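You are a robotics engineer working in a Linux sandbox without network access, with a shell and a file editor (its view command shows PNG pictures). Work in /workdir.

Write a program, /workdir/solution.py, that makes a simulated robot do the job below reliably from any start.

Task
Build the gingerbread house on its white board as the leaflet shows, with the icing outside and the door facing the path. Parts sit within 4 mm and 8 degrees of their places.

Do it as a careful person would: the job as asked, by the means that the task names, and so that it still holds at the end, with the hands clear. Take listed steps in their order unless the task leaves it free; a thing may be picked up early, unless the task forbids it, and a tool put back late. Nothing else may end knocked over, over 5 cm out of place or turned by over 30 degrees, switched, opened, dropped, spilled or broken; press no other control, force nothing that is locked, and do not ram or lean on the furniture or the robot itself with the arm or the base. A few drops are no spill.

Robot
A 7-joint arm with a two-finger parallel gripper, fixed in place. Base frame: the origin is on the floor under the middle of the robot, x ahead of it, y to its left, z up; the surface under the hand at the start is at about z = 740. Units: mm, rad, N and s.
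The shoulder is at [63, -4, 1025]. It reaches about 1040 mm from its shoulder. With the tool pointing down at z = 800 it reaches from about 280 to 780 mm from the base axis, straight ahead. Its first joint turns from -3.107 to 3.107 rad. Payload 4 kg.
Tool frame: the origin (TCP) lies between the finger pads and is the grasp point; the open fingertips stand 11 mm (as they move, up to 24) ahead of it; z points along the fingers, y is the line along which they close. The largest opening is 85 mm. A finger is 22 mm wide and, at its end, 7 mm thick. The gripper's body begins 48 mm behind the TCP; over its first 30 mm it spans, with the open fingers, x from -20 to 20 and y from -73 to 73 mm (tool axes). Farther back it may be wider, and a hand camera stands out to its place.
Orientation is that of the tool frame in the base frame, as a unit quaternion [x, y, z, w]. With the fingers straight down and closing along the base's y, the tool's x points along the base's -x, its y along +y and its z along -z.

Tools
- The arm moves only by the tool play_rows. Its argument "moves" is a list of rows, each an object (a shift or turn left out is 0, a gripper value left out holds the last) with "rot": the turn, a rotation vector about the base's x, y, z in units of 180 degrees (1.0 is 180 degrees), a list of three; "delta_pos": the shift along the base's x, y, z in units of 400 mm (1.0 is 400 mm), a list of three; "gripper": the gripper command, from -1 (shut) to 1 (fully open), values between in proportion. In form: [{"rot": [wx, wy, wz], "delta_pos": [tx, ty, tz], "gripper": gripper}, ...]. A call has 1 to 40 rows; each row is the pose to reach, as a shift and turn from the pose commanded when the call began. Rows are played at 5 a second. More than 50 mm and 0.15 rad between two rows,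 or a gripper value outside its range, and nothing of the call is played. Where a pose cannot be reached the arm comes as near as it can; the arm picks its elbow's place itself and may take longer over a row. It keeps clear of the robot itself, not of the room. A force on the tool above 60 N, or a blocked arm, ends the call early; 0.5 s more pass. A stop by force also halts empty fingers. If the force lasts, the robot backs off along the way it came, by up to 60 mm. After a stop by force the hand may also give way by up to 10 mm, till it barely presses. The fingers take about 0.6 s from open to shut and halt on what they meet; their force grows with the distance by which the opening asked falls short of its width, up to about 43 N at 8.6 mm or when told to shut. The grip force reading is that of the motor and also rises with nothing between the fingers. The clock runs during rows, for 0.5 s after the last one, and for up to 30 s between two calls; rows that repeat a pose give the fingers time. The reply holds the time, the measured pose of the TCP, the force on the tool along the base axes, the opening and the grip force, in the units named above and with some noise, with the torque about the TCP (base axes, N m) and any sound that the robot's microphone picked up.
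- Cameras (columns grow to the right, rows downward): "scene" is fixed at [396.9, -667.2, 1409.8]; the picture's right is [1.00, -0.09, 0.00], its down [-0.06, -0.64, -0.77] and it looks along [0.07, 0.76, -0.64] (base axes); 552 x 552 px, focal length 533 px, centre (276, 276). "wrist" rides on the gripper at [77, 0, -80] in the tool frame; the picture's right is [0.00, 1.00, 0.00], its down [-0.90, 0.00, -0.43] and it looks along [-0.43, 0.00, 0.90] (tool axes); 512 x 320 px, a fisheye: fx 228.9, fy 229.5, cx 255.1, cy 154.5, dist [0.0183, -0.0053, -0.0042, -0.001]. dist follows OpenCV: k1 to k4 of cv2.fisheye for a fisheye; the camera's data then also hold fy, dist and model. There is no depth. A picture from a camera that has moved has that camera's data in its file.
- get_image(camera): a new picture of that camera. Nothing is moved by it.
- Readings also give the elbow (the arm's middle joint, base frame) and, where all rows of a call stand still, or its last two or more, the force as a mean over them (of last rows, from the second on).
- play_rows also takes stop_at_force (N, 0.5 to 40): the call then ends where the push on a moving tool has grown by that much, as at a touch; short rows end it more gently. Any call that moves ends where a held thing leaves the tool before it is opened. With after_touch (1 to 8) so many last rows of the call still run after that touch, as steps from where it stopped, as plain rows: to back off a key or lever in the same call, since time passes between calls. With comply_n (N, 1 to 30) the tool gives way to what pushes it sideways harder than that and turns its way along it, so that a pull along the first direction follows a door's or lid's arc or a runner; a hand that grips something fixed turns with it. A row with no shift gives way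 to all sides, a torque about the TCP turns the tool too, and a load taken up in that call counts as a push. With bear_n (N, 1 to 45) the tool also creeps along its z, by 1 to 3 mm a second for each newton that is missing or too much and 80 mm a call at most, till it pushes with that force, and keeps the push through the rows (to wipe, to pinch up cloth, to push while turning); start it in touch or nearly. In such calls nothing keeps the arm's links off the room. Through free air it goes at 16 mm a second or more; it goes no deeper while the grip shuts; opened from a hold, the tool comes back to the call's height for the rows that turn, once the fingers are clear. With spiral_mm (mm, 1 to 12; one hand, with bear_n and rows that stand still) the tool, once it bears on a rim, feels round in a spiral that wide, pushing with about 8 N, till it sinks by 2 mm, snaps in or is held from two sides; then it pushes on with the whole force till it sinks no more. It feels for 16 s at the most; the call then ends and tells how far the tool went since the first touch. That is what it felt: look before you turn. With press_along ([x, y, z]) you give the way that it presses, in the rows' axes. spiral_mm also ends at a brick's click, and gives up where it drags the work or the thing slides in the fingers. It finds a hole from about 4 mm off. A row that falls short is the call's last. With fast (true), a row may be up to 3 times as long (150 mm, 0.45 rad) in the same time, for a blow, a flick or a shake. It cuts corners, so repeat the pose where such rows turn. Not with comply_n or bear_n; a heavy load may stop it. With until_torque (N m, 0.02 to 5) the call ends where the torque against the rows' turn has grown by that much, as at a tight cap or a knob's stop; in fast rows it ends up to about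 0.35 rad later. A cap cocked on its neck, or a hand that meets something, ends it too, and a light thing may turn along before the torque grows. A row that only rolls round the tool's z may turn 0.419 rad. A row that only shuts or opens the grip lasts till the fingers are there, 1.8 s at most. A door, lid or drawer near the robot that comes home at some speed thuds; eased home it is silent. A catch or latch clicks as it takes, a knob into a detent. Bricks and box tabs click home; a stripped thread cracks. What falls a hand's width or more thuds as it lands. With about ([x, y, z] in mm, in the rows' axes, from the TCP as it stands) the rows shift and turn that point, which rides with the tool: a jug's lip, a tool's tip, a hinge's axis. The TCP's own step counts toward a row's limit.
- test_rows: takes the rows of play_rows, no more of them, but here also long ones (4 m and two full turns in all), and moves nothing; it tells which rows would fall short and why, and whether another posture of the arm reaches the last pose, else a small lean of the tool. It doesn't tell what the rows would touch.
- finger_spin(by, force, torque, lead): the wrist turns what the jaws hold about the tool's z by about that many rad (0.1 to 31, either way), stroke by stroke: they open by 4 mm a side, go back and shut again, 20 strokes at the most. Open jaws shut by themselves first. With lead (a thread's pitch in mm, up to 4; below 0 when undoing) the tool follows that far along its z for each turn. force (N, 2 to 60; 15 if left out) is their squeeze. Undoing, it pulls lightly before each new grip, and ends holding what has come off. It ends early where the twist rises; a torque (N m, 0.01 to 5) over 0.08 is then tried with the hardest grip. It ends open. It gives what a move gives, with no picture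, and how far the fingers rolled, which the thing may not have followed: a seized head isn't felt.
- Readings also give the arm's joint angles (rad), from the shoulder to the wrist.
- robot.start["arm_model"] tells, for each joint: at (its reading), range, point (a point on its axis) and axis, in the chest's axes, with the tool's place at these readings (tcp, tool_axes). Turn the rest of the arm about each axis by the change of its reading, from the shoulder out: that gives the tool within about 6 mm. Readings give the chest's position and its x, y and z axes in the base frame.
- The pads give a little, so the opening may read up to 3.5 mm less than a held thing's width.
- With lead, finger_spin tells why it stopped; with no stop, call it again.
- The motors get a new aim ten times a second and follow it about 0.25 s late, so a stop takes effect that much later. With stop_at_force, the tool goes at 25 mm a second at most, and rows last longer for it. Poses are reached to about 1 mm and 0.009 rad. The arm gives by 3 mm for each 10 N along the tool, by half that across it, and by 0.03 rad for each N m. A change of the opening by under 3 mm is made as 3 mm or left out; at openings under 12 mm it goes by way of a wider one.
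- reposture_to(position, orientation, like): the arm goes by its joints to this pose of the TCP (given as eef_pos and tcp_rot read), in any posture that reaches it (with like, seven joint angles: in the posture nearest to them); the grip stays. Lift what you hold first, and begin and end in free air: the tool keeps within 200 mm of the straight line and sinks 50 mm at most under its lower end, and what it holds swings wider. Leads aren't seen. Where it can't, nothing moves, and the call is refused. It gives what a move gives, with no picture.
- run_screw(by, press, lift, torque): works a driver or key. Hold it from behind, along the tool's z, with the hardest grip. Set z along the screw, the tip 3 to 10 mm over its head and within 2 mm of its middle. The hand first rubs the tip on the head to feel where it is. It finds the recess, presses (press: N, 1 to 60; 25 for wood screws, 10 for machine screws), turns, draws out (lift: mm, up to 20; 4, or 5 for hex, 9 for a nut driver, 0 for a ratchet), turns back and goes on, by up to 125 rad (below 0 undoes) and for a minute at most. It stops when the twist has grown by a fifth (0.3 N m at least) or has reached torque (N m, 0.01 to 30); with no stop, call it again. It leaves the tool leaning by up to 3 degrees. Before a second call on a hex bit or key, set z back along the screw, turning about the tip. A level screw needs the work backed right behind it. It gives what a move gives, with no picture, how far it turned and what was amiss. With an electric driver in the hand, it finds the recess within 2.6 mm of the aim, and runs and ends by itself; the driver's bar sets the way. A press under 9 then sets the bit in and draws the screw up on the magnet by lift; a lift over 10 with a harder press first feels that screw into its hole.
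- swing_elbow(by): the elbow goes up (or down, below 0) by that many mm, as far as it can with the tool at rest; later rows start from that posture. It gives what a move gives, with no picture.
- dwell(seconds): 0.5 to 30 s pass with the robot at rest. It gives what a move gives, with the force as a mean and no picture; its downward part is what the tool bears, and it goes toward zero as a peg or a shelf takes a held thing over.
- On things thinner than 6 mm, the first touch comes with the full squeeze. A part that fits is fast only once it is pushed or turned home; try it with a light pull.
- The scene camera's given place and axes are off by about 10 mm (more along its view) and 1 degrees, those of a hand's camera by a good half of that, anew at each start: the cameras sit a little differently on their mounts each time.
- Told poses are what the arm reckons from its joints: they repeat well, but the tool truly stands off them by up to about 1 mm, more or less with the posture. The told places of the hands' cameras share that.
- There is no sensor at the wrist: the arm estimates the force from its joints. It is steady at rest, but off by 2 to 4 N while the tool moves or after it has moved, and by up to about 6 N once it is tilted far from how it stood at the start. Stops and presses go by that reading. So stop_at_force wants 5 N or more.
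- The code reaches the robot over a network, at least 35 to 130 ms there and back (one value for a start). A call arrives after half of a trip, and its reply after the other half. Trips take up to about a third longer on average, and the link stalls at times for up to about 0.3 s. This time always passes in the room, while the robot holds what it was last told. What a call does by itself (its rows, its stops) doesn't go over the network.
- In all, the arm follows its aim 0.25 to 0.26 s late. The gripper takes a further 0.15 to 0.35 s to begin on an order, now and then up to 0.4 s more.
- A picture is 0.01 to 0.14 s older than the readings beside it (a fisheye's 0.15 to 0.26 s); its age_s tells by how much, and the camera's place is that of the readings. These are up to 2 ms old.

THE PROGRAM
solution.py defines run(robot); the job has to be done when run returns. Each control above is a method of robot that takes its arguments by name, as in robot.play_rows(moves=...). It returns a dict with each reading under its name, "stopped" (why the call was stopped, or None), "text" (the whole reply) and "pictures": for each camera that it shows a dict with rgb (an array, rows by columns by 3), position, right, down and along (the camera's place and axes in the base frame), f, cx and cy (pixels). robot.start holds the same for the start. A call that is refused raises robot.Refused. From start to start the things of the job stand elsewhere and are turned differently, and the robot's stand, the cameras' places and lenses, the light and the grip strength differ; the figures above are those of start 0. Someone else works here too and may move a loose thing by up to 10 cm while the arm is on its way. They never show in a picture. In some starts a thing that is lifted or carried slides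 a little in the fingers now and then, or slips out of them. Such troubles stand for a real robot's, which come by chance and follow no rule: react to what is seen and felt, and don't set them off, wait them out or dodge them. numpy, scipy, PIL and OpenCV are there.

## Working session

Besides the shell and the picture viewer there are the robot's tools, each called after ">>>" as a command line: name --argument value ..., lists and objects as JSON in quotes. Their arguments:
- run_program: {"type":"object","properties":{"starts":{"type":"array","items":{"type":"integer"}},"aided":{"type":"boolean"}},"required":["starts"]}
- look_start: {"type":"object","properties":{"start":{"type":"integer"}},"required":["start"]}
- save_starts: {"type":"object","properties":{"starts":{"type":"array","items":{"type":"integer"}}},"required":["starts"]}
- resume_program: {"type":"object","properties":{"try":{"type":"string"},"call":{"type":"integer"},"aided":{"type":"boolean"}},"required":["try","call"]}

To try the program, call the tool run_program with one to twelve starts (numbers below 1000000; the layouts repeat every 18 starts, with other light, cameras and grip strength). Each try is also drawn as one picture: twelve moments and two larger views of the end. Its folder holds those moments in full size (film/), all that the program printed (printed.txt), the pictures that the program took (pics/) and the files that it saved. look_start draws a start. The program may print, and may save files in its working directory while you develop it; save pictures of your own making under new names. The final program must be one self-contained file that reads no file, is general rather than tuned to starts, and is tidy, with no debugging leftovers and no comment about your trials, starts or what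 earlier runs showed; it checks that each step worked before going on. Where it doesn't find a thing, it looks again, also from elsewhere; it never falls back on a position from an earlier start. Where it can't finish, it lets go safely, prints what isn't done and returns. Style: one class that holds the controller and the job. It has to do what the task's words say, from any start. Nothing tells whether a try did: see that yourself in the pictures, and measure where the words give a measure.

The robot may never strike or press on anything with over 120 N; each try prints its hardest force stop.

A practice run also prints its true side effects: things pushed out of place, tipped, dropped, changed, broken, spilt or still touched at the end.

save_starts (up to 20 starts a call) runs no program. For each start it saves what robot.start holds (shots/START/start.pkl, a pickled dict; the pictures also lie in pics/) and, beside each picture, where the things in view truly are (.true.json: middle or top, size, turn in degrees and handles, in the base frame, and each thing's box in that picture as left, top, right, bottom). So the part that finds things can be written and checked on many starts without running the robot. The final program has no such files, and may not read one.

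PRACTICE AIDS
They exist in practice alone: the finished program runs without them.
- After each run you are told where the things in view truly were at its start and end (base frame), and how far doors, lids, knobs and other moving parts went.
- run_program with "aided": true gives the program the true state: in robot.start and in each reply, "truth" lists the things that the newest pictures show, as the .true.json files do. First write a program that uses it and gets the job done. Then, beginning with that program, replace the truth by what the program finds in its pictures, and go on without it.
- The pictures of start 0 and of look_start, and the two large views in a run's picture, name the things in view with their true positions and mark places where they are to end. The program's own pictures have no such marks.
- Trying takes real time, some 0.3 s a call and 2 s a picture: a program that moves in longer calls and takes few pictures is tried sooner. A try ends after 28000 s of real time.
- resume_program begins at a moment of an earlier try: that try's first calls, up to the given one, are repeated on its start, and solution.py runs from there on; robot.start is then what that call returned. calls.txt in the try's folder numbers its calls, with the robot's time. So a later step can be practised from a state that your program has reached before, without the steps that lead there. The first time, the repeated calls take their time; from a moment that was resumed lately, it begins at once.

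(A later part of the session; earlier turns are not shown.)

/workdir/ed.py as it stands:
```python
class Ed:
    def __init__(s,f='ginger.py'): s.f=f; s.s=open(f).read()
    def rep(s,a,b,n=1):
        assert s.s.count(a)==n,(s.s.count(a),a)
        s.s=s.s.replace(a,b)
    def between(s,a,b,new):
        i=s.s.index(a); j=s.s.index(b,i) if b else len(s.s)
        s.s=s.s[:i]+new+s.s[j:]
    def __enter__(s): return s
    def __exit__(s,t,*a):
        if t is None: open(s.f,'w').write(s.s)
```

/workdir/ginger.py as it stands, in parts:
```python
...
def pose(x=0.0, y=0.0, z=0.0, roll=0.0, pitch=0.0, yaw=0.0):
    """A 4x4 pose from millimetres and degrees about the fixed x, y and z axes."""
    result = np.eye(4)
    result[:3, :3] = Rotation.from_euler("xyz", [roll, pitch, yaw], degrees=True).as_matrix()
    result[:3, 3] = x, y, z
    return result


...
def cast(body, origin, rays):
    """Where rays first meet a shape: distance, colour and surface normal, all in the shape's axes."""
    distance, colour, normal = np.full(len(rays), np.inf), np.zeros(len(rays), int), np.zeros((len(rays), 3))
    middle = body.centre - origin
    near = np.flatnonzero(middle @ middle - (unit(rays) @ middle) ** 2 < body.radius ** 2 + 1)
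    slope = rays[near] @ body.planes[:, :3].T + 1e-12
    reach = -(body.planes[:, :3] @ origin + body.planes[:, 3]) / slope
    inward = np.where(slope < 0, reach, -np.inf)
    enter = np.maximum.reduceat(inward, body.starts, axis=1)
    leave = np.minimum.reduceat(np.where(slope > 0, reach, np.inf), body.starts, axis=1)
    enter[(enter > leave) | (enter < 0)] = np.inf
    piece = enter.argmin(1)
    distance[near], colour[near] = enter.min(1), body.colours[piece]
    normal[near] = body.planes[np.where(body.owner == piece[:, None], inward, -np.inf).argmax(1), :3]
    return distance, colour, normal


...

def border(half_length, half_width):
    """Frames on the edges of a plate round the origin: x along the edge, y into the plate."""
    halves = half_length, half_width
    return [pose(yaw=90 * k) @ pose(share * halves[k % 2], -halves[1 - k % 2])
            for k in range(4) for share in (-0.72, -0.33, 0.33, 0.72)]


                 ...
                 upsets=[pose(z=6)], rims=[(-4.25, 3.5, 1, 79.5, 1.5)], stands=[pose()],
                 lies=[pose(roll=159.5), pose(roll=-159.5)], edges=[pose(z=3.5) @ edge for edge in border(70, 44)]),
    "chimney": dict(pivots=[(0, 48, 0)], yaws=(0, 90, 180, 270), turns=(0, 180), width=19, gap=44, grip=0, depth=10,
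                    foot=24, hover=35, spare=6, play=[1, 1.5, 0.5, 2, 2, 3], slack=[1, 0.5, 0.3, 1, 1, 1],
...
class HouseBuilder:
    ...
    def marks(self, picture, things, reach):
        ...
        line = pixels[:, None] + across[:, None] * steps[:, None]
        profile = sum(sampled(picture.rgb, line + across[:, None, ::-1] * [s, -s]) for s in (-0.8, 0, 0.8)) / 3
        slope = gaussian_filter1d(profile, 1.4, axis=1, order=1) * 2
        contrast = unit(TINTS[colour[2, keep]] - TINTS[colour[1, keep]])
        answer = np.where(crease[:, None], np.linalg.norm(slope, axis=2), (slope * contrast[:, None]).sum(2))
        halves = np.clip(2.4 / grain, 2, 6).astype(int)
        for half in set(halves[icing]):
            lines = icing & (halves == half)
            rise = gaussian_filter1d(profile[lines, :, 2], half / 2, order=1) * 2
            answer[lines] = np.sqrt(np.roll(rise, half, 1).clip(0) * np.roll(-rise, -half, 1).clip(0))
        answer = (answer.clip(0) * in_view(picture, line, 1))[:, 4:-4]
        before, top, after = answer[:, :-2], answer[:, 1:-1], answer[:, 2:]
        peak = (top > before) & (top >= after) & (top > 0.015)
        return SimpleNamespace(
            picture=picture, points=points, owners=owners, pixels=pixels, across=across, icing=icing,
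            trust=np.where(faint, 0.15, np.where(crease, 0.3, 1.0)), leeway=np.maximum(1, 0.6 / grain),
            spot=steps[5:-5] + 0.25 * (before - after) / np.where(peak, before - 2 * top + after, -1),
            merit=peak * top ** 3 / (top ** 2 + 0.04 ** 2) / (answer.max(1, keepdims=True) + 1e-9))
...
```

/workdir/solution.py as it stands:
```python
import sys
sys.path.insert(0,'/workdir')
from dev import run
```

>>> run_program --starts '[3,4,8,9,10,11]' --aided true

```text
start 3: the program ran to its end; ended at 574 s after 291 calls; force stops 0; side effects: none; picture: runs/036_start3/film.png
truly, at the start (base frame, mm): slotted house board middle [647.0, 104.0, 750.0], turned 93.0 degrees; gingerbread window gable middle [719.0, 418.0, 807.0], turned -83.0 degrees; gingerbread door gable middle [659.0, 411.0, 807.0], turned -83.0 degrees; gingerbread wall middle [600.0, 403.0, 783.0], turned -83.0 degrees; gingerbread roof middle [627.0, -164.0, 768.0], turned -95.0 degrees; gingerbread fir tree middle [475.0, 430.0, 784.0], turned -83.0 degrees; peppermint stick middle [717.0, -111.0, 781.0], turned -95.0 degrees; gingerbread wall middle [540.0, 395.0, 783.0], turned -83.0 degrees; gingerbread roof middle [476.0, -152.0, 768.0], turned 150.0 degrees; gingerbread fir tree middle [486.0, 346.0, 784.0], turned -83.0 degrees; peppermint stick middle [707.0, -231.0, 781.0], turned -95.0 degrees; gingerbread chimney middle [784.0, -106.0, 767.0], turned -81.0 degrees; roof rack middle [587.0, -161.0, 748.0], turned -95.0 degrees
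truly, at the end (base frame, mm): slotted house board middle [647.0, 104.0, 750.0], turned 93.0 degrees; gingerbread window gable middle [577.0, 100.0, 811.0], turned -88.0 degrees; gingerbread door gable middle [683.0, 105.0, 811.0], turned 93.0 degrees; gingerbread roof middle [632.0, 60.0, 851.0], turned 2.0 degrees; gingerbread fir tree middle [475.0, 430.0, 784.0], turned -83.0 degrees; peppermint stick middle [717.0, -111.0, 781.0], turned -95.0 degrees; gingerbread wall middle [628.0, 154.0, 787.0], turned -177.0 degrees; gingerbread roof middle [629.0, 145.0, 851.0], turned -178.0 degrees; gingerbread fir tree middle [486.0, 346.0, 784.0], turned -83.0 degrees; peppermint stick middle [707.0, -231.0, 781.0], turned -95.0 degrees; gingerbread chimney middle [784.0, -106.0, 767.0], turned -81.0 degrees; wall rack middle [600.0, 403.0, 748.0], turned -83.0 degrees; leaflet middle [959.0, 0.0, 873.0], turned -77.0 degrees; roof rack middle [587.0, -161.0, 748.0], turned -95.0 degrees
Stopped: enough. Not done: tree, tree, chimney, stick, stick.

start 4: the program ran to its end; ended at 622 s after 298 calls; force stops 0; side effects: none; picture: runs/036_start4/film.png
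truly, at the start (base frame, mm): slotted house board middle [548.0, 51.0, 750.0], turned -100.0 degrees; gingerbread window gable middle [689.0, 382.0, 807.0], turned -82.0 degrees; gingerbread door gable middle [629.0, 373.0, 807.0], turned -82.0 degrees; gingerbread wall middle [570.0, 365.0, 783.0], turned -82.0 degrees; gingerbread roof middle [598.0, -236.0, 768.0], turned -91.0 degrees; gingerbread fir tree middle [445.0, 390.0, 784.0], turned -82.0 degrees; peppermint stick middle [684.0, -177.0, 781.0], turned -91.0 degrees; gingerbread wall middle [511.0, 356.0, 783.0], turned -82.0 degrees; gingerbread roof middle [441.0, -321.0, 768.0], turned -1.0 degrees; gingerbread fir tree middle [457.0, 306.0, 784.0], turned -82.0 degrees; peppermint stick middle [682.0, -297.0, 781.0], turned -91.0 degrees; gingerbread chimney middle [766.0, -111.0, 767.0], turned -83.0 degrees; wall rack middle [570.0, 365.0, 748.0], turned -82.0 degrees
truly, at the end (base frame, mm): slotted house board middle [548.0, 51.0, 750.0], turned -100.0 degrees; gingerbread window gable middle [619.0, 38.0, 811.0], turned 80.0 degrees; gingerbread door gable middle [514.0, 57.0, 811.0], turned -100.0 degrees; gingerbread wall middle [576.0, 98.0, 787.0], turned 170.0 degrees; gingerbread roof middle [559.0, 6.0, 851.0], turned -10.0 degrees; gingerbread fir tree middle [445.0, 390.0, 784.0], turned -82.0 degrees; peppermint stick middle [684.0, -177.0, 781.0], turned -91.0 degrees; gingerbread wall middle [557.0, -3.0, 787.0], turned -10.0 degrees; gingerbread roof middle [574.0, 89.0, 851.0], turned 170.0 degrees; gingerbread fir tree middle [457.0, 306.0, 784.0], turned -82.0 degrees; peppermint stick middle [682.0, -297.0, 781.0], turned -91.0 degrees; gingerbread chimney middle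 [766.0, -111.0, 767.0], turned -83.0 degrees; roof rack middle [558.0, -235.0, 748.0], turned -91.0 degrees; leaflet middle [877.0, 154.0, 873.0], turned -95.0 degrees
Stopped: enough. Not done: tree, tree, chimney, stick, stick.

start 8: the program ran to its end; ended at 552 s after 274 calls; force stops 0; side effects: none; picture: runs/036_start8/film.png
truly, at the start (base frame, mm): slotted house board middle [617.0, 65.0, 750.0], turned 82.0 degrees; gingerbread window gable middle [727.0, 317.0, 807.0], turned -101.0 degrees; gingerbread door gable middle [668.0, 328.0, 807.0], turned -101.0 degrees; gingerbread wall middle [609.0, 340.0, 783.0], turned -101.0 degrees; gingerbread roof middle [679.0, -262.0, 768.0], turned -82.0 degrees; gingerbread fir tree middle [499.0, 404.0, 784.0], turned -101.0 degrees; peppermint stick middle [755.0, -191.0, 781.0], turned -82.0 degrees; gingerbread wall middle [550.0, 351.0, 783.0], turned -101.0 degrees; gingerbread roof middle [535.0, -261.0, 768.0], turned -28.0 degrees; gingerbread fir tree middle [484.0, 321.0, 784.0], turned -101.0 degrees; peppermint stick middle [771.0, -310.0, 781.0], turned -82.0 degrees; gingerbread chimney middle [775.0, -76.0, 767.0], turned 118.0 degrees; roof rack middle [639.0, -268.0, 748.0], turned -82.0 degrees
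truly, at the end (base frame, mm): slotted house board middle [617.0, 65.0, 750.0], turned 82.0 degrees; gingerbread window gable middle [547.0, 76.0, 811.0], turned -98.0 degrees; gingerbread door gable middle [652.0, 60.0, 811.0], turned 82.0 degrees; gingerbread wall middle [592.0, 17.0, 787.0], turned -8.0 degrees; gingerbread roof middle [593.0, 26.0, 851.0], turned -8.0 degrees; gingerbread fir tree middle [500.0, 404.0, 784.0], turned -101.0 degrees; peppermint stick middle [755.0, -191.0, 781.0], turned -82.0 degrees; gingerbread wall middle [606.0, 119.0, 787.0], turned 171.0 degrees; gingerbread roof middle [605.0, 110.0, 851.0], turned 172.0 degrees; gingerbread fir tree middle [484.0, 321.0, 784.0], turned -101.0 degrees; peppermint stick middle [771.0, -310.0, 781.0], turned -82.0 degrees; gingerbread chimney middle [775.0, -76.0, 767.0], turned 118.0 degrees; roof rack middle [639.0, -268.0, 748.0], turned -82.0 degrees; leaflet middle [957.0, 73.0, 873.0], turned -86.0 degrees; wall rack middle [609.0, 340.0, 748.0], turned -101.0 degrees
Stopped: enough. Not done: tree, tree, chimney, stick, stick.

start 9: the program ran to its end; ended at 445 s after 248 calls; force stops 0; side effects: none; picture: runs/036_start9/film.png
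truly, at the start (base frame, mm): slotted house board middle [659.0, 48.0, 750.0], turned -13.0 degrees; gingerbread window gable middle [731.0, 280.0, 807.0], turned -90.0 degrees; gingerbread door gable middle [671.0, 280.0, 807.0], turned -90.0 degrees; gingerbread wall middle [611.0, 280.0, 783.0], turned -90.0 degrees; gingerbread roof middle [653.0, -213.0, 768.0], turned -93.0 degrees; gingerbread fir tree middle [491.0, 323.0, 784.0], turned -90.0 degrees; peppermint stick middle [741.0, -157.0, 781.0], turned -93.0 degrees; gingerbread wall middle [551.0, 281.0, 783.0], turned -90.0 degrees; gingerbread roof middle [510.0, -240.0, 768.0], turned 86.0 degrees; gingerbread fir tree middle [491.0, 239.0, 784.0], turned -90.0 degrees; peppermint stick middle [735.0, -277.0, 781.0], turned -93.0 degrees; gingerbread chimney middle [885.0, -223.0, 767.0], turned -138.0 degrees; wall rack middle [611.0, 280.0, 748.0], turned -90.0 degrees
truly, at the end (base frame, mm): slotted house board middle [659.0, 48.0, 750.0], turned -13.0 degrees; gingerbread window gable middle [675.0, 118.0, 811.0], turned 167.0 degrees; gingerbread door gable middle [652.0, 14.0, 811.0], turned -13.0 degrees; gingerbread roof middle [623.0, 75.0, 851.0], turned -103.0 degrees; gingerbread fir tree middle [491.0, 323.0, 784.0], turned -90.0 degrees; peppermint stick middle [741.0, -157.0, 781.0], turned -93.0 degrees; gingerbread wall middle [613.0, 78.0, 787.0], turned -103.0 degrees; gingerbread roof middle [705.0, 57.0, 851.0], turned 77.0 degrees; gingerbread fir tree middle [491.0, 239.0, 784.0], turned -90.0 degrees; peppermint stick middle [735.0, -277.0, 781.0], turned -93.0 degrees; gingerbread chimney middle [885.0, -223.0, 767.0], turned -138.0 degrees; leaflet middle [956.0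, 96.0, 873.0], turned -89.0 degrees; wall rack middle [611.0, 280.0, 748.0], turned -90.0 degrees; roof rack middle [614.0, -211.0, 748.0], turned -93.0 degrees
Stopped: enough. Not done: tree, tree, chimney, stick, stick.

start 10: the program ran to its end; ended at 604 s after 301 calls; force stops 0; side effects: none; picture: runs/036_start10/film.png
truly, at the start (base frame, mm): slotted house board middle [534.0, 77.0, 750.0], turned -5.0 degrees; gingerbread window gable middle [674.0, 384.0, 807.0], turned -101.0 degrees; gingerbread door gable middle [615.0, 396.0, 807.0], turned -101.0 degrees; gingerbread wall middle [556.0, 407.0, 783.0], turned -101.0 degrees; gingerbread roof middle [594.0, -193.0, 768.0], turned -91.0 degrees; gingerbread fir tree middle [447.0, 472.0, 784.0], turned -101.0 degrees; peppermint stick middle [680.0, -134.0, 781.0], turned -91.0 degrees; gingerbread wall middle [498.0, 419.0, 783.0], turned -101.0 degrees; gingerbread roof middle [444.0, -196.0, 768.0], turned -26.0 degrees; gingerbread fir tree middle [430.0, 390.0, 784.0], turned -101.0 degrees; peppermint stick middle [678.0, -254.0, 781.0], turned -91.0 degrees; gingerbread chimney middle [749.0, -77.0, 767.0], turned -95.0 degrees; roof rack middle [554.0, -192.0, 748.0], turned -91.0 degrees; leaflet middle [885.0, 202.0, 873.0], turned -94.0 degrees; wall rack middle [556.0, 407.0, 748.0], turned -101.0 degrees
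truly, at the end (base frame, mm): slotted house board middle [534.0, 77.0, 750.0], turned -5.0 degrees; gingerbread window gable middle [540.0, 148.0, 811.0], turned 175.0 degrees; gingerbread door gable middle [531.0, 42.0, 811.0], turned -5.0 degrees; gingerbread wall middle [484.0, 99.0, 787.0], turned -95.0 degrees; gingerbread roof middle [578.0, 91.0, 851.0], turned 85.0 degrees; gingerbread fir tree middle [447.0, 472.0, 784.0], turned -101.0 degrees; peppermint stick middle [680.0, -134.0, 781.0], turned -91.0 degrees; gingerbread wall middle [587.0, 91.0, 787.0], turned 85.0 degrees; gingerbread roof middle [494.0, 99.0, 851.0], turned -95.0 degrees; gingerbread fir tree middle [431.0, 389.0, 784.0], turned -101.0 degrees; peppermint stick middle [678.0, -254.0, 781.0], turned -91.0 degrees; gingerbread chimney middle [749.0, -77.0, 767.0], turned -95.0 degrees; leaflet middle [885.0, 202.0, 873.0], turned -94.0 degrees; roof rack middle [554.0, -192.0, 748.0], turned -91.0 degrees; wall rack middle [557.0, 407.0, 748.0], turned -101.0 degrees
Stopped: enough. Not done: tree, tree, chimney, stick, stick.

start 11: the program ran to its end; ended at 570 s after 277 calls; force stops 0; side effects: none; picture: runs/036_start11/film.png
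truly, at the start (base frame, mm): slotted house board middle [509.0, 105.0, 750.0], turned 105.0 degrees; gingerbread window gable middle [633.0, 403.0, 807.0], turned -95.0 degrees; gingerbread door gable middle [573.0, 408.0, 807.0], turned -95.0 degrees; gingerbread wall middle [513.0, 413.0, 783.0], turned -95.0 degrees; gingerbread roof middle [523.0, -257.0, 768.0], turned -81.0 degrees; gingerbread fir tree middle [398.0, 466.0, 784.0], turned -95.0 degrees; peppermint stick middle [612.0, -122.0, 781.0], turned -83.0 degrees; gingerbread wall middle [454.0, 419.0, 783.0], turned -95.0 degrees; gingerbread roof middle [391.0, -254.0, 768.0], turned -55.0 degrees; gingerbread fir tree middle [390.0, 382.0, 784.0], turned -95.0 degrees; peppermint stick middle [628.0, -241.0, 781.0], turned -83.0 degrees; gingerbread chimney middle [702.0, -145.0, 767.0], turned 5.0 degrees; roof rack middle [496.0, -197.0, 748.0], turned -83.0 degrees; leaflet middle [829.0, 201.0, 873.0], turned -95.0 degrees; wall rack middle [513.0, 413.0, 748.0], turned -95.0 degrees
truly, at the end (base frame, mm): slotted house board middle [509.0, 105.0, 750.0], turned 105.0 degrees; gingerbread window gable middle [440.0, 87.0, 811.0], turned -75.0 degrees; gingerbread door gable middle [543.0, 114.0, 811.0], turned 105.0 degrees; gingerbread wall middle [505.0, 51.0, 787.0], turned 15.0 degrees; gingerbread roof middle [502.0, 59.0, 851.0], turned 15.0 degrees; gingerbread fir tree middle [398.0, 465.0, 784.0], turned -95.0 degrees; peppermint stick middle [612.0, -122.0, 781.0], turned -83.0 degrees; gingerbread wall middle [478.0, 151.0, 787.0], turned -165.0 degrees; gingerbread roof middle [480.0, 141.0, 851.0], turned -165.0 degrees; gingerbread fir tree middle [391.0, 382.0, 784.0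], turned -95.0 degrees; peppermint stick middle [628.0, -241.0, 781.0], turned -83.0 degrees; gingerbread chimney middle [702.0, -145.0, 767.0], turned 5.0 degrees; roof rack middle [496.0, -197.0, 748.0], turned -83.0 degrees; leaflet middle [829.0, 201.0, 873.0], turned -95.0 degrees
Stopped: enough. Not done: tree, tree, chimney, stick, stick.
```

```bash
cd /workdir && cp ginger.py old/ginger_v10.py && rm -f sabotage.json && cat mkfinal.py && python mkfinal.py && cp final.py solution.py && cp final.py old/solution_037.py && wc -l solution.py && grep -n "say\|truth\|open(\|import \|#" solution.py | head -40 && python -c "import solution"
```

```text
import re,ast,sys
s=open('ginger.py').read()
s=s.replace('''    def say(self, *words):
        pass

''','')
s=s.replace('''            if self.rack.local is None:
                self.survey()
''','''            self.survey()
''')
s=re.sub(r'\n *self\.say\(.*\)(?=\n)','',s)
assert 'say(' not in s
t=ast.parse(s)
out=sys.argv[1] if len(sys.argv)>1 else 'final.py'
open(out,'w').write(s)
print(out,len(s.split('\n')),'lines; too long:',[i+1 for i,l in enumerate(s.split('\n')) if len(l)>120])
# unused locals / names
for f in ast.walk(t):
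    if isinstance(f,ast.FunctionDef):
        st={n.id for n in ast.walk(f) if isinstance(n,ast.Name) and isinstance(n.ctx,ast.Store)}|{a.arg for a in f.args.args}
        ld={n.id for n in ast.walk(f) if isinstance(n,ast.Name) and isinstance(n.ctx,ast.Load)}
        u=st-ld-{'_','self'}
        if u: print('unused in',f.name,u)
        if len(re.findall(r'\b'+f.name+r'\b',s))<2 and f.name not in('run','__init__'): print('never called',f.name)
for n in t.body:
    if isinstance(n,ast.Assign):
        for x in ast.walk(n.targets[0]):
            if isinstance(x,ast.Name) and len(re.findall(r'\b'+x.id+r'\b',s))<2: print('unused const',x.id)
final.py 1593 lines; too long: []
1592 solution.py
2:import functools
3:import itertools
4:from types import SimpleNamespace
6:import cv2
7:import numpy as np
8:from scipy.ndimage import gaussian_filter1d, map_coordinates
9:from scipy.spatial import ConvexHull
10:from scipy.spatial.transform import Rotation
420:# The leaflet's steps: the part, its places on the board, and the side step that keeps it off its neighbours.
429:# How each kind of part is handled, in mm and degrees.
430:# pivots: grasp points (x, z, price); yaws: ways of gripping; turns: ways of sitting in its place;
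431:# gap, grip: the opening before and while it is held; depth: of the fingertips beyond the grasp point;
432:# foot: how deep it goes in; hover: how high the hand waits over it; spare: how far it may slide in the fingers;
433:# play, slack: spreads of its pose in a slot and in the fingers; upsets: wrong poses that it can rest in;
434:# rims: grasps for when it lies (y, z, axis to close along, width, depth); edges: where a finger may get under it;
435:# stands, lies: how it can be set down loose.
488:    # The model of the table
553:    # Seeing
820:        """Refines the pose of a loose thing and its parts; if the picture doesn't show it there, says so."""
1063:    # Moving
1172:    # Planning
1305:    # Handling
1512:    # The job
```

```bash
cd /workdir && grep -c map_coordinates ginger.py; python - <<'EOF'
import ast,re
s=open('final.py').read(); t=ast.parse(s)
for n in t.body:
    if isinstance(n,(ast.Import,ast.ImportFrom)):
        for a in n.names:
            k=a.asname or a.name
            print(k,len(re.findall(r'\b'+k+r'\b',s)))
# shadowed module-level functions
top={n.name for n in t.body if isinstance(n,ast.FunctionDef)}
for f in ast.walk(t):
    if isinstance(f,ast.FunctionDef):
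        st={n.id for n in ast.walk(f) if isinstance(n,ast.Name) and isinstance(n.ctx,ast.Store)}|{a.arg for a in f.args.args}
        if st&top: print('shadows',f.name,st&top)
EOF
```

```text
1
functools 3
itertools 13
SimpleNamespace 14
cv2 11
np 317
gaussian_filter1d 3
map_coordinates 1
ConvexHull 2
Rotation 13
shadows cast {'near'}
shadows in_view {'border'}
shadows marks {'border', 'rise'}
shadows candidates {'border'}
```

```bash
cd /workdir && cat > e16.py <<'EOF'
from ed import *
with Ed() as e:
    e.rep("from scipy.ndimage import gaussian_filter1d, map_coordinates","from scipy.ndimage import gaussian_filter1d")
    e.rep("def border(half_length, half_width):","def edge_frames(half_length, half_width):")
    e.rep("""                 lies=[pose(roll=159.5), pose(roll=-159.5)], edges=[pose(z=3.5) @ edge for edge in border(70, 44)]),""",
"""                 lies=[pose(roll=159.5), pose(roll=-159.5)],
                 edges=[pose(z=3.5) @ edge for edge in edge_frames(70, 44)]),""")
    e.rep("    near = np.flatnonzero(middle @ middle","    close = np.flatnonzero(middle @ middle")
    e.rep("slope = rays[near] @","slope = rays[close] @")
    e.rep("distance[near], colour[near] =","distance[close], colour[close] =")
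    e.rep("    normal[near] = body","    normal[close] = body")
    e.rep("            rise = gaussian_filter1d(profile[lines","            climb = gaussian_filter1d(profile[lines")
    e.rep("np.roll(rise, half, 1).clip(0) * np.roll(-rise, -half, 1)","np.roll(climb, half, 1).clip(0) * np.roll(-climb, -half, 1)")
EOF
python e16.py && cp ginger.py old/ginger_v10.py && python mkfinal.py && cp final.py solution.py && cp final.py old/solution_037.py && python -c "import solution" && diff old/solution_033.py solution.py | grep -c '^[<>]'; ls sabotage.json hook.py 2>&1
```

```text
final.py 1594 lines; too long: []
195
ls: cannot access 'sabotage.json': No such file or directory
ls: cannot access 'hook.py': No such file or directory
```

>>> run_program --starts '[74,75,76,77,78,79,80,81,82,83,84,85]'

```text
start 74: the program ran to its end; ended at 561 s after 367 calls; force stops 0; side effects: none; picture: runs/037_start74/film.png
truly, at the start (base frame, mm): slotted house board middle [604.0, 119.0, 750.0], turned -74.0 degrees; gingerbread window gable middle [613.0, 439.0, 807.0], turned -76.0 degrees; gingerbread door gable middle [555.0, 425.0, 807.0], turned -76.0 degrees; gingerbread wall middle [497.0, 410.0, 783.0], turned -76.0 degrees; gingerbread roof middle [552.0, -197.0, 768.0], turned 78.0 degrees; gingerbread fir tree middle [370.0, 422.0, 784.0], turned -76.0 degrees; peppermint stick middle [642.0, -143.0, 781.0], turned -88.0 degrees; gingerbread wall middle [439.0, 396.0, 783.0], turned -76.0 degrees; gingerbread roof middle [374.0, -163.0, 768.0], turned -103.0 degrees; gingerbread fir tree middle [391.0, 341.0, 784.0], turned -76.0 degrees; peppermint stick middle [646.0, -263.0, 781.0], turned -88.0 degrees; gingerbread chimney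 middle [706.0, -93.0, 767.0], turned -179.0 degrees; wall rack middle [497.0, 410.0, 748.0], turned -76.0 degrees
truly, at the end (base frame, mm): slotted house board middle [604.0, 119.0, 750.0], turned -74.0 degrees; gingerbread window gable middle [673.0, 138.0, 811.0], turned 106.0 degrees; gingerbread door gable middle [569.0, 109.0, 811.0], turned -75.0 degrees; gingerbread wall middle [635.0, 74.0, 787.0], turned 16.0 degrees; gingerbread roof middle [611.0, 165.0, 851.0], turned -165.0 degrees; gingerbread fir tree middle [578.0, 9.0, 788.0], turned -74.0 degrees; peppermint stick middle [537.0, 62.0, 785.0], turned -73.0 degrees; gingerbread wall middle [607.0, 174.0, 787.0], turned -164.0 degrees; gingerbread roof middle [632.0, 83.0, 851.0], turned 15.0 degrees; gingerbread fir tree middle [525.0, 200.0, 788.0], turned -75.0 degrees; peppermint stick middle [517.0, 132.0, 785.0], turned -45.0 degrees; gingerbread chimney middle [622.0, 124.0, 882.0], turned -75.0 degrees; wall rack middle [497.0, 410.0, 748.0], turned -76.0 degrees; leaflet middle [859.0, 131.0, 873.0], turned -90.0 degrees
The house is built.

start 75: the program ran to its end; ended at 551 s after 352 calls; force stops 0; side effects: none; picture: runs/037_start75/film.png
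truly, at the start (base frame, mm): slotted house board middle [647.0, 104.0, 750.0], turned 93.0 degrees; gingerbread window gable middle [719.0, 418.0, 807.0], turned -83.0 degrees; gingerbread door gable middle [659.0, 411.0, 807.0], turned -83.0 degrees; gingerbread wall middle [600.0, 403.0, 783.0], turned -83.0 degrees; gingerbread roof middle [627.0, -164.0, 768.0], turned -95.0 degrees; gingerbread fir tree middle [475.0, 430.0, 784.0], turned -83.0 degrees; peppermint stick middle [717.0, -111.0, 781.0], turned -95.0 degrees; gingerbread wall middle [540.0, 395.0, 783.0], turned -83.0 degrees; gingerbread roof middle [476.0, -152.0, 768.0], turned 150.0 degrees; gingerbread fir tree middle [486.0, 346.0, 784.0], turned -83.0 degrees; peppermint stick middle [707.0, -231.0, 781.0], turned -95.0 degrees; gingerbread chimney middle [784.0, -106.0, 767.0], turned -81.0 degrees; roof rack middle [587.0, -161.0, 748.0], turned -95.0 degrees
truly, at the end (base frame, mm): slotted house board middle [647.0, 104.0, 750.0], turned 93.0 degrees; gingerbread window gable middle [576.0, 101.0, 811.0], turned -87.0 degrees; gingerbread door gable middle [682.0, 106.0, 811.0], turned 93.0 degrees; gingerbread roof middle [631.0, 61.0, 851.0], turned 3.0 degrees; gingerbread fir tree middle [698.0, 205.0, 788.0], turned 93.0 degrees; peppermint stick middle [729.0, 71.0, 785.0], turned -87.0 degrees; gingerbread wall middle [627.0, 154.0, 787.0], turned -177.0 degrees; gingerbread roof middle [627.0, 145.0, 851.0], turned -177.0 degrees; gingerbread fir tree middle [707.0, 7.0, 788.0], turned 93.0 degrees; peppermint stick middle [726.0, 144.0, 785.0], turned -58.0 degrees; gingerbread chimney middle [629.0, 103.0, 882.0], turned -87.0 degrees; leaflet middle [959.0, 0.0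, 873.0], turned -77.0 degrees; roof rack middle [587.0, -161.0, 748.0], turned -95.0 degrees; wall rack middle [600.0, 403.0, 748.0], turned -83.0 degrees
The house is built.

start 76: the program ran to its end; ended at 561 s after 355 calls; force stops 0; side effects: none; picture: runs/037_start76/film.png
truly, at the start (base frame, mm): slotted house board middle [548.0, 51.0, 750.0], turned -100.0 degrees; gingerbread window gable middle [689.0, 382.0, 807.0], turned -82.0 degrees; gingerbread door gable middle [629.0, 373.0, 807.0], turned -82.0 degrees; gingerbread wall middle [570.0, 365.0, 783.0], turned -82.0 degrees; gingerbread roof middle [598.0, -236.0, 768.0], turned -91.0 degrees; gingerbread fir tree middle [445.0, 390.0, 784.0], turned -82.0 degrees; peppermint stick middle [684.0, -177.0, 781.0], turned -91.0 degrees; gingerbread wall middle [511.0, 356.0, 783.0], turned -82.0 degrees; gingerbread roof middle [441.0, -321.0, 768.0], turned -1.0 degrees; gingerbread fir tree middle [457.0, 306.0, 784.0], turned -82.0 degrees; peppermint stick middle [682.0, -297.0, 781.0], turned -91.0 degrees; gingerbread chimney middle [766.0, -111.0, 767.0], turned -83.0 degrees; wall rack middle [570.0, 365.0, 748.0], turned -82.0 degrees
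truly, at the end (base frame, mm): slotted house board middle [548.0, 51.0, 750.0], turned -100.0 degrees; gingerbread window gable middle [619.0, 37.0, 811.0], turned 79.0 degrees; gingerbread door gable middle [514.0, 57.0, 811.0], turned -100.0 degrees; gingerbread wall middle [576.0, 98.0, 787.0], turned 170.0 degrees; gingerbread roof middle [575.0, 88.0, 851.0], turned 169.0 degrees; gingerbread fir tree middle [477.0, -36.0, 788.0], turned -100.0 degrees; peppermint stick middle [463.0, 30.0, 785.0], turned -70.0 degrees; gingerbread wall middle [557.0, -3.0, 787.0], turned -10.0 degrees; gingerbread roof middle [559.0, 5.0, 851.0], turned -11.0 degrees; gingerbread fir tree middle [513.0, 158.0, 788.0], turned -100.0 degrees; peppermint stick middle [476.0, 101.0, 785.0], turned -40.0 degrees; gingerbread chimney middle [567.0, 47.0, 882.0], turned -101.0 degrees; wall rack middle [570.0, 365.0, 748.0], turned -82.0 degrees; leaflet middle [877.0, 154.0, 873.0], turned -95.0 degrees
The house is built.

start 77: the program ran to its end; ended at 578 s after 377 calls; force stops 0; side effects: none; picture: runs/037_start77/film.png
truly, at the start (base frame, mm): slotted house board middle [640.0, 149.0, 750.0], turned 33.0 degrees; gingerbread window gable middle [729.0, 480.0, 807.0], turned -76.0 degrees; gingerbread door gable middle [671.0, 466.0, 807.0], turned -76.0 degrees; gingerbread wall middle [612.0, 451.0, 783.0], turned -76.0 degrees; gingerbread roof middle [645.0, -132.0, 768.0], turned -88.0 degrees; gingerbread fir tree middle [486.0, 463.0, 784.0], turned -76.0 degrees; peppermint stick middle [728.0, -69.0, 781.0], turned -88.0 degrees; gingerbread wall middle [554.0, 437.0, 783.0], turned -76.0 degrees; gingerbread roof middle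 [494.0, -180.0, 768.0], turned -63.0 degrees; gingerbread fir tree middle [506.0, 381.0, 784.0], turned -76.0 degrees; peppermint stick middle [732.0, -189.0, 781.0], turned -88.0 degrees; gingerbread chimney middle [805.0, -61.0, 767.0], turned 159.0 degrees
truly, at the end (base frame, mm): slotted house board middle [640.0, 149.0, 750.0], turned 33.0 degrees; gingerbread window gable middle [601.0, 209.0, 811.0], turned -147.0 degrees; gingerbread door gable middle [659.0, 120.0, 811.0], turned 33.0 degrees; gingerbread wall middle [586.0, 136.0, 787.0], turned -57.0 degrees; gingerbread roof middle [594.0, 142.0, 851.0], turned -57.0 degrees; gingerbread fir tree middle [587.0, 49.0, 788.0], turned 33.0 degrees; peppermint stick middle [654.0, 62.0, 785.0], turned -87.0 degrees; gingerbread roof middle [665.0, 188.0, 851.0], turned 123.0 degrees; gingerbread fir tree middle [753.0, 157.0, 788.0], turned 33.0 degrees; peppermint stick middle [714.0, 102.0, 785.0], turned -58.0 degrees; gingerbread chimney middle [630.0, 165.0, 882.0], turned -147.0 degrees; leaflet middle [941.0, 219.0, 873.0], turned -96.0 degrees; roof rack middle [605.0, -133.0, 748.0], turned -88.0 degrees; wall rack middle [579.0, 435.0, 748.0], turned -94.0 degrees
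The house is built.

start 78: the program ran to its end; ended at 634 s after 384 calls; force stops 0; side effects: none; picture: runs/037_start78/film.png
truly, at the start (base frame, mm): slotted house board middle [508.0, 28.0, 750.0], turned 19.0 degrees; gingerbread window gable middle [639.0, 370.0, 807.0], turned -79.0 degrees; gingerbread door gable middle [580.0, 358.0, 807.0], turned -79.0 degrees; gingerbread wall middle [521.0, 346.0, 783.0], turned -79.0 degrees; gingerbread roof middle [573.0, -258.0, 768.0], turned -87.0 degrees; gingerbread fir tree middle [395.0, 364.0, 784.0], turned -79.0 degrees; peppermint stick middle [655.0, -193.0, 781.0], turned -87.0 degrees; gingerbread wall middle [462.0, 335.0, 783.0], turned -79.0 degrees; gingerbread roof middle [427.0, -283.0, 768.0], turned -27.0 degrees; gingerbread fir tree middle [412.0, 282.0, 784.0], turned -79.0 degrees; peppermint stick middle [662.0, -313.0, 781.0], turned -87.0 degrees; gingerbread chimney middle [781.0, -188.0, 767.0], turned -11.0 degrees; roof rack middle [533.0, -260.0, 748.0], turned -87.0 degrees
truly, at the end (base frame, mm): slotted house board middle [508.0, 28.0, 750.0], turned 19.0 degrees; gingerbread window gable middle [484.0, 96.0, 811.0], turned -161.0 degrees; gingerbread door gable middle [519.0, -5.0, 811.0], turned 19.0 degrees; gingerbread roof middle [462.0, 31.0, 851.0], turned -71.0 degrees; gingerbread fir tree middle [620.0, 9.0, 788.0], turned 20.0 degrees; peppermint stick middle [569.0, -36.0, 785.0], turned -70.0 degrees; gingerbread wall middle [453.0, 29.0, 787.0], turned -71.0 degrees; gingerbread roof middle [542.0, 59.0, 851.0], turned 109.0 degrees; gingerbread fir tree middle [433.0, -56.0, 788.0], turned 19.0 degrees; peppermint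 stick middle [500.0, -59.0, 785.0], turned -70.0 degrees; gingerbread chimney middle [503.0, 46.0, 882.0], turned 19.0 degrees; roof rack middle [533.0, -260.0, 748.0], turned -87.0 degrees; leaflet middle [856.0, 175.0, 873.0], turned -75.0 degrees
The house is built.

start 79: the program ran to its end; ended at 805 s after 451 calls; force stops 0; side effects: none; picture: runs/037_start79/film.png
truly, at the start (base frame, mm): slotted house board middle [537.0, 122.0, 750.0], turned -7.0 degrees; gingerbread window gable middle [662.0, 362.0, 807.0], turned -89.0 degrees; gingerbread door gable middle [602.0, 360.0, 807.0], turned -89.0 degrees; gingerbread wall middle [542.0, 359.0, 783.0], turned -89.0 degrees; gingerbread roof middle [585.0, -116.0, 768.0], turned -93.0 degrees; gingerbread fir tree middle [421.0, 398.0, 784.0], turned -89.0 degrees; peppermint stick middle [673.0, -62.0, 781.0], turned -93.0 degrees; gingerbread wall middle [482.0, 358.0, 783.0], turned -89.0 degrees; gingerbread roof middle [460.0, -109.0, 768.0], turned -93.0 degrees; gingerbread fir tree middle [423.0, 314.0, 784.0], turned -89.0 degrees; peppermint stick middle [666.0, -182.0, 781.0], turned -93.0 degrees; gingerbread chimney middle [725.0, -120.0, 767.0], turned 119.0 degrees; roof rack middle [545.0, -114.0, 748.0], turned -93.0 degrees; wall rack middle [542.0, 359.0, 748.0], turned -89.0 degrees
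truly, at the end (base frame, mm): slotted house board middle [537.0, 122.0, 750.0], turned -7.0 degrees; gingerbread window gable middle [546.0, 193.0, 811.0], turned 173.0 degrees; gingerbread door gable middle [532.0, 88.0, 811.0], turned -7.0 degrees; gingerbread roof middle [581.0, 135.0, 851.0], turned 83.0 degrees; gingerbread fir tree middle [431.0, 81.0, 788.0], turned -8.0 degrees; peppermint stick middle [562.0, 38.0, 785.0], turned -90.0 degrees; gingerbread wall middle [489.0, 147.0, 787.0], turned -97.0 degrees; gingerbread roof middle [497.0, 146.0, 851.0], turned -97.0 degrees; gingerbread fir tree middle [629.0, 55.0, 788.0], turned -8.0 degrees; peppermint stick middle [491.0, 48.0, 785.0], turned -67.0 degrees; gingerbread chimney middle [540.0, 141.0, 882.0], turned 173.0 degrees; roof rack middle [545.0, -114.0, 748.0], turned -93.0 degrees
The house is built.

start 80: the program ran to its end; ended at 625 s after 399 calls; force stops 0; side effects: none; picture: runs/037_start80/film.png
truly, at the start (base frame, mm): slotted house board middle [617.0, 65.0, 750.0], turned 82.0 degrees; gingerbread window gable middle [727.0, 317.0, 807.0], turned -101.0 degrees; gingerbread door gable middle [668.0, 328.0, 807.0], turned -101.0 degrees; gingerbread wall middle [609.0, 340.0, 783.0], turned -101.0 degrees; gingerbread roof middle [679.0, -262.0, 768.0], turned -82.0 degrees; gingerbread fir tree middle [499.0, 404.0, 784.0], turned -101.0 degrees; peppermint stick middle [755.0, -191.0, 781.0], turned -82.0 degrees; gingerbread wall middle [550.0, 351.0, 783.0], turned -101.0 degrees; gingerbread roof middle [535.0, -261.0, 768.0], turned -28.0 degrees; gingerbread fir tree middle [484.0, 321.0, 784.0], turned -101.0 degrees; peppermint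 stick middle [771.0, -310.0, 781.0], turned -82.0 degrees; gingerbread chimney middle [775.0, -76.0, 767.0], turned 118.0 degrees; roof rack middle [639.0, -268.0, 748.0], turned -82.0 degrees
truly, at the end (base frame, mm): slotted house board middle [617.0, 65.0, 750.0], turned 82.0 degrees; gingerbread window gable middle [546.0, 75.0, 811.0], turned -98.0 degrees; gingerbread door gable middle [652.0, 59.0, 811.0], turned 82.0 degrees; gingerbread roof middle [605.0, 109.0, 851.0], turned 172.0 degrees; gingerbread fir tree middle [657.0, -42.0, 788.0], turned 82.0 degrees; peppermint stick middle [691.0, 17.0, 785.0], turned 142.0 degrees; gingerbread wall middle [606.0, 118.0, 787.0], turned 172.0 degrees; gingerbread roof middle [593.0, 25.0, 851.0], turned -8.0 degrees; gingerbread fir tree middle [685.0, 154.0, 788.0], turned 82.0 degrees; peppermint stick middle [701.0, 89.0, 785.0], turned 144.0 degrees; gingerbread chimney middle [599.0, 67.0, 882.0], turned 82.0 degrees; leaflet middle [957.0, 73.0, 873.0], turned -86.0 degrees; roof rack middle [639.0, -268.0, 748.0], turned -82.0 degrees; wall rack middle [610.0, 340.0, 748.0], turned -101.0 degrees
The house is built.

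start 81: the program ran to its end; ended at 597 s after 416 calls; force stops 0; side effects: none; picture: runs/037_start81/film.png
truly, at the start (base frame, mm): slotted house board middle [659.0, 48.0, 750.0], turned -13.0 degrees; gingerbread window gable middle [731.0, 280.0, 807.0], turned -90.0 degrees; gingerbread door gable middle [671.0, 280.0, 807.0], turned -90.0 degrees; gingerbread wall middle [611.0, 280.0, 783.0], turned -90.0 degrees; gingerbread roof middle [653.0, -213.0, 768.0], turned -93.0 degrees; gingerbread fir tree middle [491.0, 323.0, 784.0], turned -90.0 degrees; peppermint stick middle [741.0, -157.0, 781.0], turned -93.0 degrees; gingerbread wall middle [551.0, 281.0, 783.0], turned -90.0 degrees; gingerbread roof middle [510.0, -240.0, 768.0], turned 86.0 degrees; gingerbread fir tree middle [491.0, 239.0, 784.0], turned -90.0 degrees; peppermint stick middle [735.0, -277.0, 781.0], turned -93.0 degrees; gingerbread chimney middle [885.0, -223.0, 767.0], turned -138.0 degrees; roof rack middle [614.0, -211.0, 748.0], turned -93.0 degrees
truly, at the end (base frame, mm): slotted house board middle [659.0, 48.0, 750.0], turned -13.0 degrees; gingerbread window gable middle [675.0, 118.0, 811.0], turned 167.0 degrees; gingerbread door gable middle [651.0, 14.0, 811.0], turned -13.0 degrees; gingerbread roof middle [622.0, 75.0, 851.0], turned -103.0 degrees; gingerbread wall middle [613.0, 77.0, 787.0], turned -103.0 degrees; gingerbread roof middle [704.0, 57.0, 851.0], turned 77.0 degrees; gingerbread fir tree middle [551.0, 16.0, 788.0], turned -12.0 degrees; peppermint stick middle [607.0, -22.0, 785.0], turned -12.0 degrees; gingerbread chimney middle [663.0, 66.0, 882.0], turned -13.0 degrees; wall rack middle [611.0, 280.0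, 748.0], turned -90.0 degrees; leaflet middle [956.0, 96.0, 873.0], turned -89.0 degrees
The house is built.

start 82: the program ran to its end; ended at 542 s after 355 calls; force stops 0; side effects: none; picture: runs/037_start82/film.png
truly, at the start (base frame, mm): slotted house board middle [534.0, 77.0, 750.0], turned -5.0 degrees; gingerbread window gable middle [674.0, 384.0, 807.0], turned -101.0 degrees; gingerbread door gable middle [615.0, 396.0, 807.0], turned -101.0 degrees; gingerbread wall middle [556.0, 407.0, 783.0], turned -101.0 degrees; gingerbread roof middle [594.0, -193.0, 768.0], turned -91.0 degrees; gingerbread fir tree middle [447.0, 472.0, 784.0], turned -101.0 degrees; peppermint stick middle [680.0, -134.0, 781.0], turned -91.0 degrees; gingerbread wall middle [498.0, 419.0, 783.0], turned -101.0 degrees; gingerbread roof middle [444.0, -196.0, 768.0], turned -26.0 degrees; gingerbread fir tree middle [430.0, 390.0, 784.0], turned -101.0 degrees; peppermint stick middle [678.0, -254.0, 781.0], turned -91.0 degrees; gingerbread chimney middle [749.0, -77.0, 767.0], turned -95.0 degrees; roof rack middle [554.0, -192.0, 748.0], turned -91.0 degrees
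truly, at the end (base frame, mm): slotted house board middle [534.0, 77.0, 750.0], turned -5.0 degrees; gingerbread window gable middle [540.0, 148.0, 811.0], turned 175.0 degrees; gingerbread door gable middle [532.0, 42.0, 811.0], turned -5.0 degrees; gingerbread wall middle [484.0, 99.0, 787.0], turned -95.0 degrees; gingerbread roof middle [494.0, 99.0, 851.0], turned -95.0 degrees; gingerbread fir tree middle [629.0, 14.0, 788.0], turned -5.0 degrees; peppermint stick middle [563.0, -6.0, 785.0], turned -65.0 degrees; gingerbread roof middle [578.0, 92.0, 851.0], turned 85.0 degrees; gingerbread fir tree middle [431.0, 30.0, 788.0], turned -5.0 degrees; peppermint stick middle [491.0, 0.0, 785.0], turned -65.0 degrees; gingerbread chimney middle [536.0, 95.0, 882.0], turned -5.0 degrees; roof rack middle [554.0, -192.0, 748.0], turned -91.0 degrees
The house is built.

start 83: the program ran to its end; ended at 185 s after 52 calls; force stops 0; side effects: none; picture: runs/037_start83/film.png
truly, at the start (base frame, mm): slotted house board middle [509.0, 105.0, 750.0], turned 105.0 degrees; gingerbread window gable middle [633.0, 403.0, 807.0], turned -95.0 degrees; gingerbread door gable middle [573.0, 408.0, 807.0], turned -95.0 degrees; gingerbread wall middle [513.0, 413.0, 783.0], turned -95.0 degrees; gingerbread roof middle [523.0, -257.0, 768.0], turned -81.0 degrees; gingerbread fir tree middle [398.0, 466.0, 784.0], turned -95.0 degrees; peppermint stick middle [612.0, -122.0, 781.0], turned -83.0 degrees; gingerbread wall middle [454.0, 419.0, 783.0], turned -95.0 degrees; gingerbread roof middle [391.0, -254.0, 768.0], turned -55.0 degrees; gingerbread fir tree middle [390.0, 382.0, 784.0], turned -95.0 degrees; peppermint stick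 middle [628.0, -241.0, 781.0], turned -83.0 degrees; gingerbread chimney middle [702.0, -145.0, 767.0], turned 5.0 degrees; wall rack middle [513.0, 413.0, 748.0], turned -95.0 degrees
truly, at the end (base frame, mm): slotted house board middle [509.0, 105.0, 750.0], turned 105.0 degrees; gingerbread window gable middle [466.0, 144.0, 763.0], turned -81.0 degrees; gingerbread door gable middle [573.0, 408.0, 807.0], turned -95.0 degrees; gingerbread wall middle [513.0, 413.0, 783.0], turned -95.0 degrees; gingerbread roof middle [523.0, -257.0, 768.0], turned -81.0 degrees; gingerbread fir tree middle [398.0, 466.0, 784.0], turned -95.0 degrees; peppermint stick middle [612.0, -122.0, 781.0], turned -83.0 degrees; gingerbread wall middle [454.0, 419.0, 783.0], turned -95.0 degrees; gingerbread roof middle [391.0, -254.0, 768.0], turned -55.0 degrees; gingerbread fir tree middle [390.0, 382.0, 784.0], turned -95.0 degrees; peppermint stick middle [628.0, -241.0, 781.0], turned -83.0 degrees; gingerbread chimney middle [702.0, -145.0, 767.0], turned 5.0 degrees; leaflet middle [829.0, 201.0, 873.0], turned -95.0 degrees; wall rack middle [513.0, 413.0, 748.0], turned -95.0 degrees
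Stopped: the arm can't take the window gable to its place.
Not done: window gable, door gable, wall, wall, tree, tree, roof, roof, chimney, stick, stick.

start 84: the program ran to its end; ended at 634 s after 413 calls; force stops 0; side effects: none; picture: runs/037_start84/film.png
truly, at the start (base frame, mm): slotted house board middle [682.0, 125.0, 750.0], turned 166.0 degrees; gingerbread window gable middle [703.0, 445.0, 807.0], turned -84.0 degrees; gingerbread door gable middle [644.0, 438.0, 807.0], turned -84.0 degrees; gingerbread wall middle [584.0, 432.0, 783.0], turned -84.0 degrees; gingerbread roof middle [663.0, -124.0, 768.0], turned -87.0 degrees; gingerbread fir tree middle [460.0, 460.0, 784.0], turned -84.0 degrees; peppermint stick middle [745.0, -60.0, 781.0], turned -87.0 degrees; gingerbread wall middle [524.0, 425.0, 783.0], turned -84.0 degrees; gingerbread roof middle [538.0, -131.0, 768.0], turned -87.0 degrees; gingerbread fir tree middle [469.0, 377.0, 784.0], turned -84.0 degrees; peppermint stick middle [751.0, -180.0, 781.0], turned -87.0 degrees; gingerbread chimney middle [832.0, -93.0, 767.0], turned 15.0 degrees; roof rack middle [623.0, -126.0, 748.0], turned -87.0 degrees
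truly, at the end (base frame, mm): slotted house board middle [682.0, 125.0, 750.0], turned 166.0 degrees; gingerbread window gable middle [666.0, 55.0, 811.0], turned -14.0 degrees; gingerbread door gable middle [691.0, 159.0, 811.0], turned 166.0 degrees; gingerbread roof middle [637.0, 117.0, 851.0], turned -104.0 degrees; gingerbread fir tree middle [792.0, 155.0, 788.0], turned 167.0 degrees; peppermint stick middle [736.0, 194.0, 785.0], turned -74.0 degrees; gingerbread wall middle [628.0, 119.0, 787.0], turned -104.0 degrees; gingerbread roof middle [719.0, 97.0, 851.0], turned 76.0 degrees; gingerbread fir tree middle [599.0, 201.0, 788.0], turned 166.0 degrees; peppermint stick middle [666.0, 210.0, 785.0], turned -133.0 degrees; gingerbread chimney middle [678.0, 107.0, 882.0], turned -14.0 degrees; wall rack middle [551.0, 415.0, 748.0], turned -101.0 degrees; leaflet middle [949.0, 190.0, 873.0], turned -91.0 degrees
The house is built.

start 85: the program ran to its end; ended at 543 s after 356 calls; force stops 0; side effects: none; picture: runs/037_start85/film.png
truly, at the start (base frame, mm): slotted house board middle [586.0, 123.0, 750.0], turned -9.0 degrees; gingerbread window gable middle [594.0, 368.0, 807.0], turned -88.0 degrees; gingerbread door gable middle [534.0, 366.0, 807.0], turned -88.0 degrees; gingerbread wall middle [474.0, 364.0, 783.0], turned -88.0 degrees; gingerbread roof middle [561.0, -144.0, 768.0], turned -98.0 degrees; gingerbread fir tree middle [353.0, 402.0, 784.0], turned -88.0 degrees; peppermint stick middle [653.0, -95.0, 781.0], turned -98.0 degrees; gingerbread wall middle [414.0, 362.0, 783.0], turned -88.0 degrees; gingerbread roof middle [420.0, -112.0, 768.0], turned 6.0 degrees; gingerbread fir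 tree middle [356.0, 318.0, 784.0], turned -88.0 degrees; peppermint stick middle [637.0, -214.0, 781.0], turned -98.0 degrees; gingerbread chimney middle [766.0, -171.0, 767.0], turned 125.0 degrees; wall rack middle [474.0, 364.0, 748.0], turned -88.0 degrees; roof rack middle [521.0, -139.0, 748.0], turned -98.0 degrees
truly, at the end (base frame, mm): slotted house board middle [586.0, 123.0, 750.0], turned -9.0 degrees; gingerbread window gable middle [598.0, 193.0, 811.0], turned 171.0 degrees; gingerbread door gable middle [581.0, 88.0, 811.0], turned -9.0 degrees; gingerbread roof middle [547.0, 147.0, 851.0], turned -99.0 degrees; gingerbread fir tree middle [674.0, 53.0, 788.0], turned -10.0 degrees; peppermint stick middle [608.0, 38.0, 785.0], turned -99.0 degrees; gingerbread wall middle [537.0, 148.0, 787.0], turned -99.0 degrees; gingerbread roof middle [631.0, 134.0, 851.0], turned 81.0 degrees; gingerbread fir tree middle [480.0, 85.0, 788.0], turned -9.0 degrees; peppermint stick middle [537.0, 50.0, 785.0], turned -69.0 degrees; gingerbread chimney middle [589.0, 141.0, 882.0], turned 171.0 degrees; roof rack middle [521.0, -139.0, 748.0], turned -98.0 degrees; leaflet middle [854.0, 109.0, 873.0], turned -92.0 degrees
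The house is built.
```

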